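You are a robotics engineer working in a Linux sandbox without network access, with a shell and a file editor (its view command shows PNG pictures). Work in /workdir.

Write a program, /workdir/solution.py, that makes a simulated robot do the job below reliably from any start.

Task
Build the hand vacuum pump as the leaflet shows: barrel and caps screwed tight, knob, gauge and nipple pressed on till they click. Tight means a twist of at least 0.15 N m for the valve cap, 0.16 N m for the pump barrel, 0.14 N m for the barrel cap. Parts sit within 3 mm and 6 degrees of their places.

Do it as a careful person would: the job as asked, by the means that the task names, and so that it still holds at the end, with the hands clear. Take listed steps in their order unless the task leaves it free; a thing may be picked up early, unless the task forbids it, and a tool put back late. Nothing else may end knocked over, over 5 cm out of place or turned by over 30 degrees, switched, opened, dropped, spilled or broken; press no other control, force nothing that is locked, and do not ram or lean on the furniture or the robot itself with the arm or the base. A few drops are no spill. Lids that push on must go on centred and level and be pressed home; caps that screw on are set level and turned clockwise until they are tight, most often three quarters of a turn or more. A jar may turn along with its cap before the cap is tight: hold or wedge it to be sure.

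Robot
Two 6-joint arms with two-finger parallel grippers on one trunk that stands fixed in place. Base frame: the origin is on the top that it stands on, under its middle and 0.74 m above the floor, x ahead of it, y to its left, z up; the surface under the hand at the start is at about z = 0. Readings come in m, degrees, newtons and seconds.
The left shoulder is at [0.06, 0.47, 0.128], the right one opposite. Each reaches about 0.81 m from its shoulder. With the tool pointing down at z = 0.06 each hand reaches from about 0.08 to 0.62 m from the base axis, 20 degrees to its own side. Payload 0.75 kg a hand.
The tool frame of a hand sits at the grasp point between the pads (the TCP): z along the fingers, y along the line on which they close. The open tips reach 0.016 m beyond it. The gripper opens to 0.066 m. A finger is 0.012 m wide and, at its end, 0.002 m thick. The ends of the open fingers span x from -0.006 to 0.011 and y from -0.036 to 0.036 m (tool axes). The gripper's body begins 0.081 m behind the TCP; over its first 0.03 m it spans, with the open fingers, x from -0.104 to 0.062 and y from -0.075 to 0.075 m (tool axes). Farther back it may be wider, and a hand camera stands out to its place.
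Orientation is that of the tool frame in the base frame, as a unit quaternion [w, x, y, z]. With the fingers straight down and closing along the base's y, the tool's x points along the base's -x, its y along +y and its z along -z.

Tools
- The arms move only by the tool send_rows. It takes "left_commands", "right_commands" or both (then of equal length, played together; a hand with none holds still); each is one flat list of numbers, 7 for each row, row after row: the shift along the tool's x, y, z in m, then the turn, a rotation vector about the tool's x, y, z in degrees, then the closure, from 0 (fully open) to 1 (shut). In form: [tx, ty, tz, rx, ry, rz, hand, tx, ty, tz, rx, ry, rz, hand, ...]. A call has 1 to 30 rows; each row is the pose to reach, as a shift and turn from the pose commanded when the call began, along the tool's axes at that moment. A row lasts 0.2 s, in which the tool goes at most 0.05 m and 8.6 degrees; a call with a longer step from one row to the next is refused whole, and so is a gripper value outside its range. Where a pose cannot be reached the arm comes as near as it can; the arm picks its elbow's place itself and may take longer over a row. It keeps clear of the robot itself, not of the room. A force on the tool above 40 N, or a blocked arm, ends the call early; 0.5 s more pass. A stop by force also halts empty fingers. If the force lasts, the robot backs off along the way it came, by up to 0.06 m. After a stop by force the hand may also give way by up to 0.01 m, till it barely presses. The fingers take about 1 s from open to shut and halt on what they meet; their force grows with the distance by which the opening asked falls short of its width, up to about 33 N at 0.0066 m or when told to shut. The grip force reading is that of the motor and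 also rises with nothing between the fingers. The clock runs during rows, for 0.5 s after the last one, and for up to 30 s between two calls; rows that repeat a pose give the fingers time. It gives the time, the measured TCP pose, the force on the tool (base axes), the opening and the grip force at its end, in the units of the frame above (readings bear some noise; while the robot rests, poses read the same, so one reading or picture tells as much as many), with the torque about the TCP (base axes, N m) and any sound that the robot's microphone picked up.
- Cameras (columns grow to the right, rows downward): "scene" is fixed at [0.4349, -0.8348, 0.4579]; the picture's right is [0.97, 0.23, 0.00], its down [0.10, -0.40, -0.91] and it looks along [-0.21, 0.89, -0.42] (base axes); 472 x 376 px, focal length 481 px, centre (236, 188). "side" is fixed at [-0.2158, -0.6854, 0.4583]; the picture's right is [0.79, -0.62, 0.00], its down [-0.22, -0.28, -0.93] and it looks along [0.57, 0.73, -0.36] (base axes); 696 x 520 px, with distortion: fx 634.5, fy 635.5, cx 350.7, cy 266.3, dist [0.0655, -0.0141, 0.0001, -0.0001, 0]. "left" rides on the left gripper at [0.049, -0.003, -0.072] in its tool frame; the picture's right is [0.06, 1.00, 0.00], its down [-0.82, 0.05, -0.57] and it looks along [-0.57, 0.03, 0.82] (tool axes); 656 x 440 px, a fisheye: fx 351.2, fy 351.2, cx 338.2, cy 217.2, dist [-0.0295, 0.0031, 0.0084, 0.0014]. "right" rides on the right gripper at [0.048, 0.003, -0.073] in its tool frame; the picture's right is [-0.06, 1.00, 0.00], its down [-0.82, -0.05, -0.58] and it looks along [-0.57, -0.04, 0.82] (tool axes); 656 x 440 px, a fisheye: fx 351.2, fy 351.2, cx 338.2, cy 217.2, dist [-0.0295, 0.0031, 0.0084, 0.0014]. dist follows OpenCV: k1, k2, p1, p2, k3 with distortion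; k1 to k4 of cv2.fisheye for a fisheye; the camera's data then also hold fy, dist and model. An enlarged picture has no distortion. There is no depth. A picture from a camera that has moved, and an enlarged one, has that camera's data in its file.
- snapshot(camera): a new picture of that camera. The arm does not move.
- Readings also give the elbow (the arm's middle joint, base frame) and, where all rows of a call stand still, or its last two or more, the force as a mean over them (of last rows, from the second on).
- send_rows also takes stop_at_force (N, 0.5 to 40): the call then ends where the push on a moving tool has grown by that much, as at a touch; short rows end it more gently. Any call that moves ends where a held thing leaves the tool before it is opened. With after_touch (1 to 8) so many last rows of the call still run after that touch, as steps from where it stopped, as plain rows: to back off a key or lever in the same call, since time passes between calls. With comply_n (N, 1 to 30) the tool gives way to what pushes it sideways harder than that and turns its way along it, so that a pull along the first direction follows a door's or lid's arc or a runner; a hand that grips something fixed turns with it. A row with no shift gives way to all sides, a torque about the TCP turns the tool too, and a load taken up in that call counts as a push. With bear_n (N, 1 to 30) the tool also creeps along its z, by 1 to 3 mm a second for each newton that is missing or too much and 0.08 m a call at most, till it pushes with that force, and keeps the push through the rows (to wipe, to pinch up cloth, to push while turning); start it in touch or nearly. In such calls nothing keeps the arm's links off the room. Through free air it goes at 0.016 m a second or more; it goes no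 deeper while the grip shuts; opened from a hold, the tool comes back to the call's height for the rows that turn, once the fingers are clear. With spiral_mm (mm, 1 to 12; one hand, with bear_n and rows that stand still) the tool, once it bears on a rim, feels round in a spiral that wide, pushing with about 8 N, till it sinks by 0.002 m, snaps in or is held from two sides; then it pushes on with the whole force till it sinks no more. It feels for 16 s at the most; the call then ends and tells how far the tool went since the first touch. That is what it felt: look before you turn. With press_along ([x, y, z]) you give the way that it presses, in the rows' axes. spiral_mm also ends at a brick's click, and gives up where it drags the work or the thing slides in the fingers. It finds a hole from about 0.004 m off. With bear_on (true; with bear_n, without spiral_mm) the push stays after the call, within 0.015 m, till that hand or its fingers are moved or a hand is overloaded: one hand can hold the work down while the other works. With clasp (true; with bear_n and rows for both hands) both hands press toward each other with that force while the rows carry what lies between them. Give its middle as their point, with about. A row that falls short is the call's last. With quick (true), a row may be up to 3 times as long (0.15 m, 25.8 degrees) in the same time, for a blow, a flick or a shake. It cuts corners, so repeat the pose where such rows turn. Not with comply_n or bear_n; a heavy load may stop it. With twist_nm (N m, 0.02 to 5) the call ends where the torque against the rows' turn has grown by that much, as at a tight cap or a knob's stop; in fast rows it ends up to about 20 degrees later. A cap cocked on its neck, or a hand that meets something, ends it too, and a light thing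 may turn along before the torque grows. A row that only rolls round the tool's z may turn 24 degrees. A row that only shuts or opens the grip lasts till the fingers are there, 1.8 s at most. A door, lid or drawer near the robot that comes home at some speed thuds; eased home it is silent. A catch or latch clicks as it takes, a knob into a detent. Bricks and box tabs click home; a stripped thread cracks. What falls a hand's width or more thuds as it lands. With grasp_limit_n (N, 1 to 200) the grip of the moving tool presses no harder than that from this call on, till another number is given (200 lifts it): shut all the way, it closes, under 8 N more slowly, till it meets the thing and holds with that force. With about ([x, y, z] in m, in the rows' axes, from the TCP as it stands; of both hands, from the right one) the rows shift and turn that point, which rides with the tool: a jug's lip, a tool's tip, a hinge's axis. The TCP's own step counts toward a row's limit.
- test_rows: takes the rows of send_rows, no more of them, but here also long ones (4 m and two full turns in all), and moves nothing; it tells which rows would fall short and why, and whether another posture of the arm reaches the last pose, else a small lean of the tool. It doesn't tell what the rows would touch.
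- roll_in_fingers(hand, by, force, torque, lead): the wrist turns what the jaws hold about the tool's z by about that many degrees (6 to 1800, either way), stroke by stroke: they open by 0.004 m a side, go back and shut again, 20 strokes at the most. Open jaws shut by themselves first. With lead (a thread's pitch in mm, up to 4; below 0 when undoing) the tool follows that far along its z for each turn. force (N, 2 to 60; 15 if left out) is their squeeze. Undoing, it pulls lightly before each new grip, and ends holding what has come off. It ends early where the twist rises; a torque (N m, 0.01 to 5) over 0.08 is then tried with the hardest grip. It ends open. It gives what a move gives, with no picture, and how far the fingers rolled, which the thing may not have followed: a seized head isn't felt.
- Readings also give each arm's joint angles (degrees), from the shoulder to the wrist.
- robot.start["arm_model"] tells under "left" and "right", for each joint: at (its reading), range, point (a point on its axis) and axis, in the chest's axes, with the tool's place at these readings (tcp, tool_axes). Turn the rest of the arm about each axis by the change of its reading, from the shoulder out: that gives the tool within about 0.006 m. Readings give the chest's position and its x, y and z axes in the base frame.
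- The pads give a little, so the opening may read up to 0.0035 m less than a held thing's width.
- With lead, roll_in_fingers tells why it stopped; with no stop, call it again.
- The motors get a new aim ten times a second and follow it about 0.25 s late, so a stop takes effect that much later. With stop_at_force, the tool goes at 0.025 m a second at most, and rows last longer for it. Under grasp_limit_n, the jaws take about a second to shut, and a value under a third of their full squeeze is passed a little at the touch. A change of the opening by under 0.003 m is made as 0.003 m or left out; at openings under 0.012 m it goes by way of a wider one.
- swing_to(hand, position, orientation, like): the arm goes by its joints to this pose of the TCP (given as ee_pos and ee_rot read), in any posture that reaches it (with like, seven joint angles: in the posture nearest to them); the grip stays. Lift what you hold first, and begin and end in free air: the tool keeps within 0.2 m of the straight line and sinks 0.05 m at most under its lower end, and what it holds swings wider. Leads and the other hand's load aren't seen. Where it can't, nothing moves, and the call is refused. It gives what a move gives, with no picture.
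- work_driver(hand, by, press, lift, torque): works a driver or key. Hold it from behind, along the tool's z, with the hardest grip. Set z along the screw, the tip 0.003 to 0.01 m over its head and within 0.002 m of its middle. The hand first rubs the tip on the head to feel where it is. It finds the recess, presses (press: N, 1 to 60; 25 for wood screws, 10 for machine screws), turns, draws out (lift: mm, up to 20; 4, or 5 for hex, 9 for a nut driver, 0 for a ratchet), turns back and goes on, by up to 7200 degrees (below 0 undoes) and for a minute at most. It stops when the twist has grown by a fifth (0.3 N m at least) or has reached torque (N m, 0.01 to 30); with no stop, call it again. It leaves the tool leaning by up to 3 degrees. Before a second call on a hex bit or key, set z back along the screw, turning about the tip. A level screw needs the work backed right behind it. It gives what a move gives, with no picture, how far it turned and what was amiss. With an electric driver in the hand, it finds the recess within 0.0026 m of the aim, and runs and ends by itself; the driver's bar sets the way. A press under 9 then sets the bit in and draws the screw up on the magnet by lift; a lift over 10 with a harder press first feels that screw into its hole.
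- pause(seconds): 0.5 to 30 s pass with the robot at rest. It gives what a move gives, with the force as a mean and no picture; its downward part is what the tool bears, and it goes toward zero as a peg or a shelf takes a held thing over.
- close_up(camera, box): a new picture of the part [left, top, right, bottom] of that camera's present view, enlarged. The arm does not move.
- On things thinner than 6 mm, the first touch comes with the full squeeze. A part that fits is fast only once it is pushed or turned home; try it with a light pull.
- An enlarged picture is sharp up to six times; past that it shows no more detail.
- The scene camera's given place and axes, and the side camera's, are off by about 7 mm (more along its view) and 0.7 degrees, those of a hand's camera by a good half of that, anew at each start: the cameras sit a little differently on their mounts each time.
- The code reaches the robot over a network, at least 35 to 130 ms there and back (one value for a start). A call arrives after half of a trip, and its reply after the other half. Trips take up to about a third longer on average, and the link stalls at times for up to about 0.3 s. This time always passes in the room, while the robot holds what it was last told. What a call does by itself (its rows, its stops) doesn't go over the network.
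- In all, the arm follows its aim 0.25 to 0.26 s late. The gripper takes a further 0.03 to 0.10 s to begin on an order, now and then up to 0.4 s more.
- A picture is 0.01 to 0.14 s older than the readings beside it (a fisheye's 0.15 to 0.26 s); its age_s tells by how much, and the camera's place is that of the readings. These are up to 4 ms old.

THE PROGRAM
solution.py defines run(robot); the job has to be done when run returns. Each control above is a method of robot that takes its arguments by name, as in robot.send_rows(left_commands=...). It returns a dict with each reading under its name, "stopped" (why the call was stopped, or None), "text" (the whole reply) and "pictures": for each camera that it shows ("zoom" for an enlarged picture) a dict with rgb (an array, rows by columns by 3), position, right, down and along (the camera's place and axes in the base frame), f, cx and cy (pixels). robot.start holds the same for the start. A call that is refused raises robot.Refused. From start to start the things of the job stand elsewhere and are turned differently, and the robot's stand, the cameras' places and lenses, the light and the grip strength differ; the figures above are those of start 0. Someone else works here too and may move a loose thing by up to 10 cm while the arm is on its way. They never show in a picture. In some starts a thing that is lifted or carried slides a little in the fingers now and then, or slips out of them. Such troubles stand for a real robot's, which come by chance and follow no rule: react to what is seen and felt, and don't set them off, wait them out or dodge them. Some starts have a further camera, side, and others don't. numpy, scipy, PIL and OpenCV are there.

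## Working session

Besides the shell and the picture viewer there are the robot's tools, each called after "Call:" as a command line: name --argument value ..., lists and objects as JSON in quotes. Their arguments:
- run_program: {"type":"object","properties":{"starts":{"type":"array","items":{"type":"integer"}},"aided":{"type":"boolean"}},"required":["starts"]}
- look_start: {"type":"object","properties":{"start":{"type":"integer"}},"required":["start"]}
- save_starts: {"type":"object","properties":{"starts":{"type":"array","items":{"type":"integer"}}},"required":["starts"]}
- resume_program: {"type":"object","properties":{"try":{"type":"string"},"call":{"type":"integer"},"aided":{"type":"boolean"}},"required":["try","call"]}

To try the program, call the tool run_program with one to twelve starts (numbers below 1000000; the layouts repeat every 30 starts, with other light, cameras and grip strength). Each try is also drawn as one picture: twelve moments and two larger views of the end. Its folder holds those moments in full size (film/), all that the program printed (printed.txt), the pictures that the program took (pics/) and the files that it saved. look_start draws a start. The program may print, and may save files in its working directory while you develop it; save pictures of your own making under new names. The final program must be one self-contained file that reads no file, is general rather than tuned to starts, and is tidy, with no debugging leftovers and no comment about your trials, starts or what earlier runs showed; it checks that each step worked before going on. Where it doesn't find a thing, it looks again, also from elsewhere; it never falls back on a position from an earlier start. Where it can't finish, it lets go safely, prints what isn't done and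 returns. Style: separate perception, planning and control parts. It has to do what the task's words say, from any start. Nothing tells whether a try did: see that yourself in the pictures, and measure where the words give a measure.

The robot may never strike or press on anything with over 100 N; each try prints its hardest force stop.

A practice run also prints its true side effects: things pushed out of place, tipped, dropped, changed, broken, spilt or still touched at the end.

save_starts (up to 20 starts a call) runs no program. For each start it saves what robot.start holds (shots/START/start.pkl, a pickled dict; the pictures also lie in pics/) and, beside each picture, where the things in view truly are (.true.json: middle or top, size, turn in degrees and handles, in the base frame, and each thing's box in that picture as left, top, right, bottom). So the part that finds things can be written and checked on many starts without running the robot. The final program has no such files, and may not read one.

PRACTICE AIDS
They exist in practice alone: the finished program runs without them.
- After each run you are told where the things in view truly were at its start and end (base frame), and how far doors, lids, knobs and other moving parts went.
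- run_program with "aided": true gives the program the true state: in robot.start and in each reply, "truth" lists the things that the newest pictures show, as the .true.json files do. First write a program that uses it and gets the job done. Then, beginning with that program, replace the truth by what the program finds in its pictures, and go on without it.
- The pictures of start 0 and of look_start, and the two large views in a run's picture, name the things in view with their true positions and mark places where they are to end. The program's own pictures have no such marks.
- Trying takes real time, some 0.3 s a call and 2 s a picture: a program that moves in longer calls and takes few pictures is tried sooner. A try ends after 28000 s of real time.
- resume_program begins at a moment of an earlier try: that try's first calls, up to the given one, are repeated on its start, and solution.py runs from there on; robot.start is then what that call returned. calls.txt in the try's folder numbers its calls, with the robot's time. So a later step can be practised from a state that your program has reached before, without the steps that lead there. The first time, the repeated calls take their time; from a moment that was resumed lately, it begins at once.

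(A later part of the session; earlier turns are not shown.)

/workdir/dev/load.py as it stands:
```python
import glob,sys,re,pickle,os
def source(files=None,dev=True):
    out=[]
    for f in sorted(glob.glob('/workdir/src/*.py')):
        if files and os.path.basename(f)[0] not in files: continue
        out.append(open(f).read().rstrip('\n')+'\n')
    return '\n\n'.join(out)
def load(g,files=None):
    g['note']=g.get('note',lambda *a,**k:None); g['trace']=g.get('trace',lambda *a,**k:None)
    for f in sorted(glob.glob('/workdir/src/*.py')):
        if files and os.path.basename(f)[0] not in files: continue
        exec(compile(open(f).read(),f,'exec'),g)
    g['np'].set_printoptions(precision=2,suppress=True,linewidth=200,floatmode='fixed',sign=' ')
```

```bash
cd /workdir; ls -la src dev | head -80; wc -l src/*; cat dev/build.py
```

```text
dev:
total 33304
drwxr-xr-x 4 agent agent     4096 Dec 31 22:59 .
drwxr-xr-x 8 agent agent     4096 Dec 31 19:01 ..
-rw-r--r-- 1 agent agent      955 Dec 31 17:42 a1.py
-rw-r--r-- 1 agent agent      744 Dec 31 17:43 a2.py
-rw-r--r-- 1 agent agent      672 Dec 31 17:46 a3.py
-rw-r--r-- 1 agent agent     1945 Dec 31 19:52 an.py
-rw-r--r-- 1 agent agent      893 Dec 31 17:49 b1.py
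-rw-r--r-- 1 agent agent     2538 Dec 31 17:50 b2.py
-rw-r--r-- 1 agent agent     1721 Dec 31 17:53 b3.py
-rw-r--r-- 1 agent agent     4798 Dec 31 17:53 b4.py
-rw-r--r-- 1 agent agent     2609 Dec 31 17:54 b5.py
-rw-r--r-- 1 agent agent      748 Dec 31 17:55 b6.py
-rw-r--r-- 1 agent agent     2745 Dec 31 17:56 b7.py
-rw-r--r-- 1 agent agent      859 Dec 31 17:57 b8.py
-rw-r--r-- 1 agent agent     1198 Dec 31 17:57 b9.py
-rw-r--r-- 1 agent agent      380 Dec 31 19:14 build.py
-rw-r--r-- 1 agent agent     1587 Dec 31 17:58 c1.py
-rw-r--r-- 1 agent agent     1776 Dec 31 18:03 c2.py
-rw-r--r-- 1 agent agent     3183 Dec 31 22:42 drop1.py
-rw-r--r-- 1 agent agent      429 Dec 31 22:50 dz.py
-rw-r--r-- 1 agent agent      556 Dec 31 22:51 dz2.py
-rw-r--r-- 1 agent agent     1045 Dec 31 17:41 e1.py
-rw-r--r-- 1 agent agent     2022 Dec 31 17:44 e2.py
-rw-r--r-- 1 agent agent      647 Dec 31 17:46 e3.py
-rw-r--r-- 1 agent agent     2285 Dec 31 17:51 e4.py
-rw-r--r-- 1 agent agent      427 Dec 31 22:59 ed.py
-rw-r--r-- 1 agent agent     1929 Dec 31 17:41 exp_base.py
-rw-r--r-- 1 agent agent 28162515 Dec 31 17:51 foot_views.pkl
-rw-r--r-- 1 agent agent      345 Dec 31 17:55 footg.pkl
-rw-r--r-- 1 agent agent     1160 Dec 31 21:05 h1.py
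-rw-r--r-- 1 agent agent     2672 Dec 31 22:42 harness.py
-rw-r--r-- 1 agent agent      805 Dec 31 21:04 ih.py
drwxr-xr-x 2 agent agent     4096 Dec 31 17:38 img
-rw-r--r-- 1 agent agent     1496 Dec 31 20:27 j1.py
-rw-r--r-- 1 agent agent      455 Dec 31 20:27 j2.py
-rw-r--r-- 1 agent agent      756 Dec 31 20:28 j3.py
-rw-r--r-- 1 agent agent      390 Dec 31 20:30 j4.py
-rw-r--r-- 1 agent agent      691 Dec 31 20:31 j5.py
-rw-r--r-- 1 agent agent     1192 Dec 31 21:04 j6.py
-rw-r--r-- 1 agent agent      938 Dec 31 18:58 k1.py
-rw-r--r-- 1 agent agent      942 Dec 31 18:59 k2.py
-rw-r--r-- 1 agent agent      742 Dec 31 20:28 k3.py
-rw-r--r-- 1 agent agent     1087 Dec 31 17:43 kin.py
-rw-r--r-- 1 agent agent    63311 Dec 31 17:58 kin_data.pkl
-rw-r--r-- 1 agent agent       69 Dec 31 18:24 last.sh
-rw-r--r-- 1 agent agent      657 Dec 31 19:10 load.py
-rw-r--r-- 1 agent agent    40905 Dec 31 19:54 match0.pkl
-rw-r--r-- 1 agent agent    41047 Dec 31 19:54 match1.pkl
-rw-r--r-- 1 agent agent      961 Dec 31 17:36 montage.py
-rw-r--r-- 1 agent agent      601 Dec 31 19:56 mv.py
-rw-r--r-- 1 agent agent      791 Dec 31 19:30 p0.py
-rw-r--r-- 1 agent agent     1608 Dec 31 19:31 p1.py
-rw-r--r-- 1 agent agent      490 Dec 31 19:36 p2.py
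-rw-r--r-- 1 agent agent  2111798 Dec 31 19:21 parts_rec.pkl
-rw-r--r-- 1 agent agent      776 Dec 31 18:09 plot.py
-rw-r--r-- 1 agent agent      762 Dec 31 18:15 r1.py
-rw-r--r-- 1 agent agent      809 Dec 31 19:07 r2.py
-rw-r--r-- 1 agent agent     1023 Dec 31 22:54 s1.py
-rw-r--r-- 1 agent agent   152556 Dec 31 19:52 samples.pkl
-rw-r--r-- 1 agent agent  1699503 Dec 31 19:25 scan0.pkl
-rw-r--r-- 1 agent agent  1456152 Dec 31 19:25 scan1.pkl
-rw-r--r-- 1 agent agent      376 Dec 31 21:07 sum.sh
-rw-r--r-- 1 agent agent      734 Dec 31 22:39 t1.py
-rw-r--r-- 1 agent agent      326 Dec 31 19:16 t2.py
-rw-r--r-- 1 agent agent     1031 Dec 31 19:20 t3.py
-rw-r--r-- 1 agent agent     2154 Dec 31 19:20 t4.py
-rw-r--r-- 1 agent agent      756 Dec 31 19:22 t5.py
-rw-r--r-- 1 agent agent      807 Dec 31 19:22 t6.py
-rw-r--r-- 1 agent agent     1163 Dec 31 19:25 t7.py
-rw-r--r-- 1 agent agent      733 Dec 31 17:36 truth.py
drwxr-xr-x 2 agent agent     4096 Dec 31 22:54 v029
-rw-r--r-- 1 agent agent    10316 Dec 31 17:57 vis0.py
-rw-r--r-- 1 agent agent      892 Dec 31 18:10 x1.py
-rw-r--r-- 1 agent agent      576 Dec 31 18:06 x2.py
-rw-r--r-- 1 agent agent      731 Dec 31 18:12 x3.py
-rw-r--r-- 1 agent agent     1100 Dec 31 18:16 x4.py
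-rw-r--r-- 1 agent agent     1567 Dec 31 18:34 x5.py
-rw-r--r-- 1 agent agent     1440 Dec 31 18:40 x6.py
  120 src/a_geometry.py
  335 src/b_shapes.py
  121 src/c_robot.py
  392 src/d_perception.py
  300 src/e_planning.py
  204 src/f_control.py
  336 src/g_job.py
 1808 total
import sys; sys.path.insert(0,'/workdir/dev')
import load,re
s=load.source()
if 'final' in sys.argv:
    s='\n'.join(l for l in s.split('\n') if not l.endswith('#DEV'))
else:
    s+=open('/workdir/dev/harness.py').read()
    for a in sys.argv[1:]: s+='\n'+open(a).read()
compile(s,'solution.py','exec')
open('/workdir/solution.py','w').write(s); print(len(s.split('\n')),'lines')
```

```bash
cd /workdir; cat src/a_geometry.py src/b_shapes.py
```

```text
"""Builds the hand vacuum pump of the leaflet with two arms and their hand cameras.

Perception fits the outlines of the known parts to the pictures and calibrates both arms on the
pump's foot.  Planning chooses arms, grasps and collision-free routes.  Control moves the soft,
rubbing joints precisely.  The job at the end of the file ties these together, step by step.
Lengths are in metres and angles in radians unless a name or comment says otherwise.
"""
import collections
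import functools
import itertools
from dataclasses import dataclass, replace

import cv2
import numpy as np
from numpy.linalg import inv, norm
from scipy.spatial.transform import Rotation

MM = 0.001
DEG = np.pi / 180
UP = np.array([0.0, 0.0, 1.0])
SIDES = ("left", "right")


class Trouble(Exception):
    """A step that could not be done."""


# ======================================================================================
# Geometry
# ======================================================================================

def rotation(vector):
    return Rotation.from_rotvec(vector).as_matrix()


def rotation_vector(matrix):
    return Rotation.from_matrix(matrix).as_rotvec()


def pose(position=(0, 0, 0), axes=np.eye(3)):
    result = np.eye(4)
    result[:3, :3], result[:3, 3] = axes, position
    return result


def motion(six):
    """The pose of a shift and a rotation vector."""
    return pose(six[:3], rotation(six[3:]))


def motion_vector(transform):
    return np.r_[transform[:3, 3], rotation_vector(transform[:3, :3])]


def raised(transform, height):
    return pose(UP * height) @ transform


def distance(first, second):
    return norm((first - second)[:3, 3])


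def between(first, last, share):
    return first @ motion(motion_vector(inv(first) @ last) * share)


def apply(transform, points):
    return np.asarray(points) @ transform[:3, :3].T + transform[:3, 3]


def adjoint(transform):
    """Carries small motions from the transform's own frame into its parent frame."""
    axes, position = transform[:3, :3], transform[:3, 3]
    return np.block([[axes, np.cross(position, axes.T).T], [np.zeros((3, 3)), axes]])


def orthonormal(matrix):
    left, _, right = np.linalg.svd(matrix)
    return left @ right


def unit(vectors):
    return vectors / np.maximum(norm(vectors, axis=-1, keepdims=True), 1e-12)


def heading(angle):
    return np.stack([np.cos(angle), np.sin(angle), np.zeros_like(angle)], -1)


def wrapped(angle):
    return (angle + np.pi) % (2 * np.pi) - np.pi


def tilt_of(transform):
    return np.arccos(np.clip(transform[2, 2], -1, 1))


def azimuth_of(transform):
    """The way to whose left the y axis points."""
    return np.arctan2(-transform[0, 1], transform[1, 1])


def leaning(azimuth, tilt):
    """Axes whose z leans by the tilt toward the azimuth, and whose y is level."""
    return Rotation.from_euler("ZY", np.stack(np.broadcast_arrays(azimuth, tilt), -1)).as_matrix()


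def ramp(values, zero, one):
    return np.clip((values - zero) / (one - zero), 0, 1)


def clearance(points, pillars):
    """For each set of points, its least distance from upright cylinders, given as x, y, radius and top."""
    least = np.full(len(points), np.inf)
    for x, y, radius, top in pillars:
        beside = np.maximum(0, np.hypot(points[..., 0] - x, points[..., 1] - y) - radius)
        least = np.minimum(least, np.hypot(beside, np.maximum(0, points[..., 2] - top)).min(1))
    return least


# ======================================================================================
# The pump: shapes of its parts and the leaflet's steps
# ======================================================================================

@dataclass
class Marks:
    """Points on a shape: outline points, with the ways along and out, or spots of colour."""
    points: np.ndarray
    along: np.ndarray
    outward: np.ndarray
    colour: np.ndarray

    @classmethod
    def of(cls, points, along, outward, colour):
        points, along, outward = np.broadcast_arrays(points, along, outward)
        return cls(points, along, outward, np.broadcast_to(colour, len(points)))

    @classmethod
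    def join(cls, many):
        return cls(*map(np.concatenate, zip(*(vars(marks).values() for marks in many))))

    def __len__(self):
        return len(self.points)

    def __getitem__(self, chosen):
        return Marks(*(array[chosen] for array in vars(self).values()))

    def moved(self, transform):
        turn = transform[:3, :3].T
        return Marks(apply(transform, self.points), self.along @ turn, self.outward @ turn, self.colour)

    def thinned(self, count):
        return self[np.linspace(0, len(self) - 1, min(count, len(self))).astype(int)]


def spokes(radius, spacing=1.2 * MM):
    count = max(16, int(2 * np.pi * radius / spacing))
    return heading(np.linspace(0, 2 * np.pi, count, endpoint=False))


def circle(centre, radius, colour):
    out = spokes(radius)
    return Marks.of(centre + out * radius, np.cross(UP, out), out, colour)


def line(start, end, outward, colour, spacing=1.2 * MM):
    count = max(1, int(norm(end - start) / spacing))
    shares = (np.arange(count)[:, None] + 0.5) / count
    return Marks.of(start + shares * (end - start), unit(end - start), outward, colour)


class Lathe:
    """A round body.  Its profile runs in mm from the bottom's middle, out and up, to the top's
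    middle, as (radius, height); a colour named among the corners holds from there on."""

    def __init__(self, *profile):
        corners, self.colours, colour = [(0, 0)], [], None
        for entry in profile:
            if isinstance(entry, str):
                colour = entry
            else:
                corners.append(entry)
                self.colours.append(colour)
        self.radii, self.heights = np.array(corners, float).T * MM
        self.normals = unit(np.stack([np.diff(self.heights), -np.diff(self.radii)], 1))
        self.radius, self.height = self.radii.max(), self.heights.max()

    def resting(self, point, azimuth=0.0, tilt=0.0):
        """Its pose when it leans toward the azimuth, with its middle over the point and its lowest rim as high."""
        axes, lowest = leaning(azimuth, tilt), (self.heights * np.cos(tilt) - self.radii * abs(np.sin(tilt))).min()
        return pose(point - axes[:, 2] * [1, 1, 0] * self.height / 2 - UP * lowest, axes)

    def hides(self, points, eye):
        """Which of the points lie behind this body, as seen from the eye."""
        skin = 0.2 * MM
        walls = np.diff(self.heights) > 1e-6
        low, high = self.heights[:-1][walls], self.heights[1:][walls]
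        slope = np.diff(self.radii)[walls] / (high - low)
        ray = eye - points
        rise = np.where(abs(ray[:, 2:]) < 1e-9, 1e-9, ray[:, 2:])
        enter, leave = np.sort([(low + skin - points[:, 2:]) / rise,
                                (high - skin - points[:, 2:]) / rise], axis=0).clip(0, 1)
        radius, growth = self.radii[:-1][walls] - skin + slope * (points[:, 2:] - low), slope * rise
        a = (ray[:, :2] ** 2).sum(1, keepdims=True) - growth ** 2
        b = (points[:, :2] * ray[:, :2]).sum(1, keepdims=True) - radius * growth
        c = (points[:, :2] ** 2).sum(1, keepdims=True) - radius ** 2
        deepest = np.clip(-b / np.where(abs(a) < 1e-12, 1e-12, a), enter, leave)
        inside = np.min([a * t * t + 2 * b * t + c for t in (enter, leave, deepest)], axis=0) < 0
        return (inside & (leave > enter)).any(1)

    def faces(self, band, out, points, eye):
        """How squarely a band of the profile faces the eye at these points."""
        return (unit(eye - points) * (out * self.normals[band, 0] + UP * self.normals[band, 1])).sum(1)

    def outline(self, eye):
        """The silhouette and the borders between colours that the eye sees."""
        found = []
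        for band in range(1, len(self.normals)):
            radius, height = self.radii[band], self.heights[band]
            before, after = self.normals[band - 1], self.normals[band]
            ring = circle(UP * height, radius, self.colours[band])
            out = ring.outward
            sees_before, sees_after = (self.faces(k, out, ring.points, eye) > 0 for k in (band - 1, band))
            if before[0] * after[1] > before[1] * after[0]:
                mean = before + after
                found.append(Marks(ring.points, ring.along, out * mean[0] + UP * mean[1],
                                   np.where(sees_after, self.colours[band], self.colours[band - 1])
                                   )[sees_before != sees_after])
            if self.colours[band] != self.colours[band - 1]:
                found.append(Marks.of(ring.points, ring.along, UP * before[0] - out * before[1],
                                      self.colours[band - 1])[sees_before & sees_after])
            if after[0] > 1e-3:
                grazing = (radius - after[1] * (eye[2] - height) / after[0]) / max(norm(eye[:2]), 1e-9)
                for side in (1, -1) if abs(grazing) < 1 else ():
                    out = heading(np.arctan2(eye[1], eye[0]) + side * np.arccos(grazing))
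                    found.append(line(out * radius + UP * height,
                                      out * self.radii[band + 1] + UP * self.heights[band + 1],
                                      out * after[0] + UP * after[1], self.colours[band]))
        marks = Marks.join(found)
        return marks[~self.hides(marks.points, eye)]

    def spots(self, eye):
        """Spots spread over the surface that the eye sees well."""
        found = []
        for band, colour in enumerate(self.colours):
            ends = np.stack([self.radii, self.heights], 1)[band:band + 2]
            count = round(norm(ends[1] - ends[0]) / (2.5 * MM))
            for share in (np.arange(count) + 0.5) / max(count, 1) if colour != "hollow" else ():
                radius, height = ends[0] + share * (ends[1] - ends[0])
                out = spokes(radius, 2.5 * MM)
                points = out * radius + UP * height
                found.append(Marks.of(points, out, out, colour)[self.faces(band, out, points, eye) > 0.45])
        marks = Marks.join(found)
        return marks[~self.hides(marks.points, eye)]


@dataclass(frozen=True, eq=False)
class Part:
    name: str
    shape: Lathe
    grip_width: float
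    grip_height: float          # of the fingertips over the part's bottom
    lying: float = 90 * DEG     # its tilt when it has fallen over

    @property
    def waist(self):
        """How far from its bottom it is gripped when it has fallen over."""
        return min(self.grip_height + 11 * MM, 0.65 * self.shape.height)

    @property
    def opening(self):
        """How wide the fingers open to pass over it."""
        return min(2 * self.shape.radius, self.grip_width + 6 * MM) + 16 * MM

    @property
    def top(self):
        """The part as shut fingers on its top take it."""
        return replace(self, grip_width=0.0, grip_height=self.shape.height)


def valve(name, colour):
    return Part(name, Lathe(colour, (6, 0), (7.53, 2.1), (7.53, 12), "black", (7.53, 14.3), colour,
                            (7.53, 24.2), (6, 26.3), (0, 26.3)), 15 * MM, 17.5 * MM)


INLET_VALVE = valve("inlet valve", "red")
OUTLET_VALVE = valve("outlet valve", "blue")
VALVE_CAP = Part("valve cap", Lathe(
    "hollow", (12.5, 0), "brass", (15.98, 0), (15.98, 23.5), (15.64, 23.6), (15.64, 26.75), (13, 28.6), (7, 29.1),
    (0, 29.4)), 32 * MM, 13 * MM)
FILTER = Part("air filter", Lathe(
    "cream", (9.7, 0), (11.8, 1.65), (11.8, 22.1), (9, 26.2), (0, 26.2)), 23.6 * MM, 13 * MM)
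SPRING = Part("piston spring", Lathe(
    "hollow", (13, 0), "coil", (13.7, 0), (14.9, 1.1), (14.9, 39.6), (14.6, 41), (12.8, 41), "hollow",
    (0, 41)), 31 * MM, 14 * MM)
BARREL = Part("pump barrel", Lathe(
    "hollow", (17.5, 0), "black", (23.45, 0), (23.45, 16.4), (21.2, 16.4), "steel", (21.2, 89.1),
    (19, 90.3), (16.86, 90.3), "hollow", (0, 90.3)), 42.4 * MM, 50 * MM, 92 * DEG)
PISTON = Part("piston", Lathe(
    "black", (16.1, 0), (16.62, 2.3), (16.62, 5.9), "orange", (16.62, 9.3), "black", (16.62, 14.1),
    (6, 14.1), "steel", (6, 59.8), (4.5, 59.8), (4.5, 71.7), (3.3, 73.4), (0, 73.4)), 12 * MM, 39 * MM, 102 * DEG)
BARREL_CAP = Part("barrel cap", Lathe(
    "hollow", (22, 0), "black", (26, 0), (26.26, 18.95), (25.45, 19.8), (8.25, 19.8), "hollow",
    (0, 19.8)), 52.4 * MM, 6 * MM)
KNOB = Part("pump knob", Lathe(
    "hollow", (4.8, 0), "red", (11.5, 0), (12.05, 0.55), (12.05, 13.7), (20.08, 17.9), (20.08, 28.15),
    (13, 34.2), (0, 34.2)), 40 * MM, 10 * MM, 66 * DEG)
NIPPLE = Part("hose nipple", Lathe(
    "hollow", (4.3, 0), "orange", (11.04, 0), (11.04, 17.8), (4.15, 21.7), (4.15, 31), (3.2, 34.8),
    (0, 34.8)), 22 * MM, 6.5 * MM)
GAUGE = Part("vacuum gauge", Lathe(
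    "hollow", (4.3, 0), "brass", (10.35, 0), (11.06, 0.7), (11.06, 15.5), "steel", (18.7, 15.5), (19.97, 15.9),
    (19.97, 27.6), (18.3, 29.7), "white", (0, 29.7)), 40 * MM, 9 * MM, 61 * DEG)

TRAY_FLOOR, TRAY_RIM = 4 * MM, 11 * MM
PLATE = np.array([98.0, 58.8, 18.0]) * MM       # half length, half width and height
IN_PORT, OUT_PORT, MIDDLE, NIPPLE_SPIGOT, GAUGE_SPIGOT = np.array(
    [(-68.1, 23, 0), (68.1, 23, 0), (0, 19, 0), (-38.85, -36.92, 0), (38.85, -36.92, 0)]) * MM


@dataclass(frozen=True, eq=False)
class Step:
    """Heights are those of the part's bottom over the table, on the axis of its site."""
    part: Part
    site: np.ndarray
    fastening: str              # "set", "push", "screw" or "click"
    clear: float                # over the highest thing at the site
    rim: float                  # where it catches if it is off centre
    rest: float                 # where it rests before it is fastened
    home: float

    @property
    def entered(self):
        """Lower than this, the part is past the rim."""
        return self.rim - min(6 * MM, (self.rim - self.rest) / 2)


def step(part, site, fastening, *heights):
    return Step(part, site, fastening, *np.array(heights) * MM)


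STEPS = (
    step(INLET_VALVE, IN_PORT, "set", 31.5, 31.5, 18, 18),
    step(OUTLET_VALVE, OUT_PORT, "set", 31.5, 31.5, 18, 18),
    step(VALVE_CAP, IN_PORT, "screw", 43.6, 31.3, 24, 20),
    step(VALVE_CAP, OUT_PORT, "screw", 43.6, 31.3, 24, 20),
    step(FILTER, MIDDLE, "push", 33.7, 33.7, 24.5, 18),
    step(SPRING, MIDDLE, "set", 44.5, 44.5, 34, 34),
    step(BARREL, MIDDLE, "screw", 76, 33.6, 24, 18),
    step(PISTON, MIDDLE, "push", 108.2, 108.2, 76, 76),
    step(BARREL_CAP, MIDDLE, "screw", 149.3, 107, 102.3, 96),
    step(KNOB, MIDDLE, "click", 149.3, 149.3, 138.5, 136),
    step(NIPPLE, NIPPLE_SPIGOT, "click", 37.5, 37.5, 25, 24),
    step(GAUGE, GAUGE_SPIGOT, "click", 37.5, 37.5, 25, 24),
)


@dataclass(eq=False)
class Body:
    """A round body somewhere."""
    shape: Lathe
    pose: np.ndarray

    def outline(self, eye):
        return self.shape.outline(apply(inv(self.pose), eye)).moved(self.pose)

    def spots(self, eye):
        return self.shape.spots(apply(inv(self.pose), eye)).moved(self.pose)

    def hides(self, points, eye):
        back = inv(self.pose)
        return self.shape.hides(apply(back, points), apply(back, eye))

    def hull(self):
        """Points on the rims of the cylinder around it."""
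        rim = spokes(self.shape.radius, 10 * MM) * self.shape.radius
        return apply(self.pose, np.vstack([rim, rim + UP * self.shape.height]))

    @property
    def middle(self):
        return apply(self.pose, UP * self.shape.height / 2)

    @property
    def axis(self):
        return self.pose[:3, 2]

    @property
    def upright(self):
        return tilt_of(self.pose) < 6 * DEG

    @property
    def lowest(self):
        return self.pose[2, 3] - self.shape.resting(np.zeros(3), tilt=tilt_of(self.pose))[2, 3]

    def turned_to(self, axis):
        """The same body at the same place, with this axis; one that is nearly plumb is taken as plumb."""
        tilt = np.arccos(np.clip(axis[2], -1, 1))
        plumb = np.sin(tilt) < np.sin(16 * DEG)
        axes = leaning(0, np.pi * (axis[2] < 0)) if plumb else leaning(np.arctan2(axis[1], axis[0]), tilt)
        return replace(self, pose=pose(self.middle - axes[:, 2] * self.shape.height / 2, axes))

    @property
    def pillar(self):
        """The upright cylinder around it, as x, y, radius and top."""
        hull = self.hull()
        return *self.middle[:2], norm((hull - self.middle)[:, :2], axis=1).max(), hull[:, 2].max()


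def boss(site, radius, height, bore):
    return Body(Lathe("brass", (radius, 0), (radius, height - 0.9), (radius - 0.9, height), (bore, height),
                      "hollow", (0, height)), pose(site + UP * PLATE[2]))


class Foot:
    """The green plate with its brass bosses, and the parts that stand firmly on it."""
    RING, NUT, NUT_HEIGHT, FILLET = 21 * MM, 7.7 * MM, 6.25 * MM, 5 * MM
    RINGS = ((IN_PORT, "red"), (OUT_PORT, "blue"))
    SPREAD = np.array(list(itertools.product((-1, -0.5, 0, 0.5, 1), (-1, 0, 1), [1]))) * PLATE

    def __init__(self):
        spigot = Lathe("brass", (4, 0), (4, 10.25), (2.8, 11.45), (0, 11.45))
        self.bodies = [boss(IN_PORT, 11.46, 13.5, 8.9), boss(OUT_PORT, 11.46, 13.5, 8.9),
                       boss(MIDDLE, 16.42, 15.65, 13.24),
                       *(Body(spigot, pose(site + UP * (PLATE[2] + self.NUT_HEIGHT)))
                         for site in (NIPPLE_SPIGOT, GAUGE_SPIGOT))]
        self.loose_bodies = []

    def plate_outline(self, eye):
        """The rounded top edges that the eye looks over; the sides that face it fade into their shadows."""
        for out in heading(np.arange(4) * np.pi / 2):
            along = np.cross(UP, out)
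            reach, length = abs(out) @ PLATE, abs(along) @ PLATE - 6 * MM
            axis = out * (reach - self.FILLET) + UP * (PLATE[2] - self.FILLET)
            sight = np.array([(eye - axis) @ out, (eye - axis) @ UP])
            angle = np.arctan2(sight[1], sight[0]) - np.arccos(min(1, self.FILLET / norm(sight)))
            normal = out * np.cos(angle) + UP * np.sin(angle)
            middle = axis + normal * self.FILLET
            if angle > 0:
                yield line(middle - along * length, middle + along * length, normal, "green", 2 * MM)

    def nut_outline(self, site, eye):
        for out in heading(np.arange(6) * np.pi / 3):
            middle, half = site + out * self.NUT + UP * PLATE[2], np.cross(UP, out) * self.NUT * 0.46
            if (eye - middle) @ out < 0:
                middle = middle + UP * self.NUT_HEIGHT
            yield line(middle - half, middle + half, out, "brass")

    def hides(self, points, eye):
        return np.any([body.hides(points, eye) for body in self.bodies + self.loose_bodies], axis=0)

    def outline(self, eye):
        marks = Marks.join([*self.plate_outline(eye), *self.nut_outline(NIPPLE_SPIGOT, eye),
                            *self.nut_outline(GAUGE_SPIGOT, eye), *(body.outline(eye) for body in self.bodies),
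                            *(circle(site + UP * PLATE[2], self.RING, colour) for site, colour in self.RINGS)])
        return marks[~self.hides(marks.points, eye)]
```

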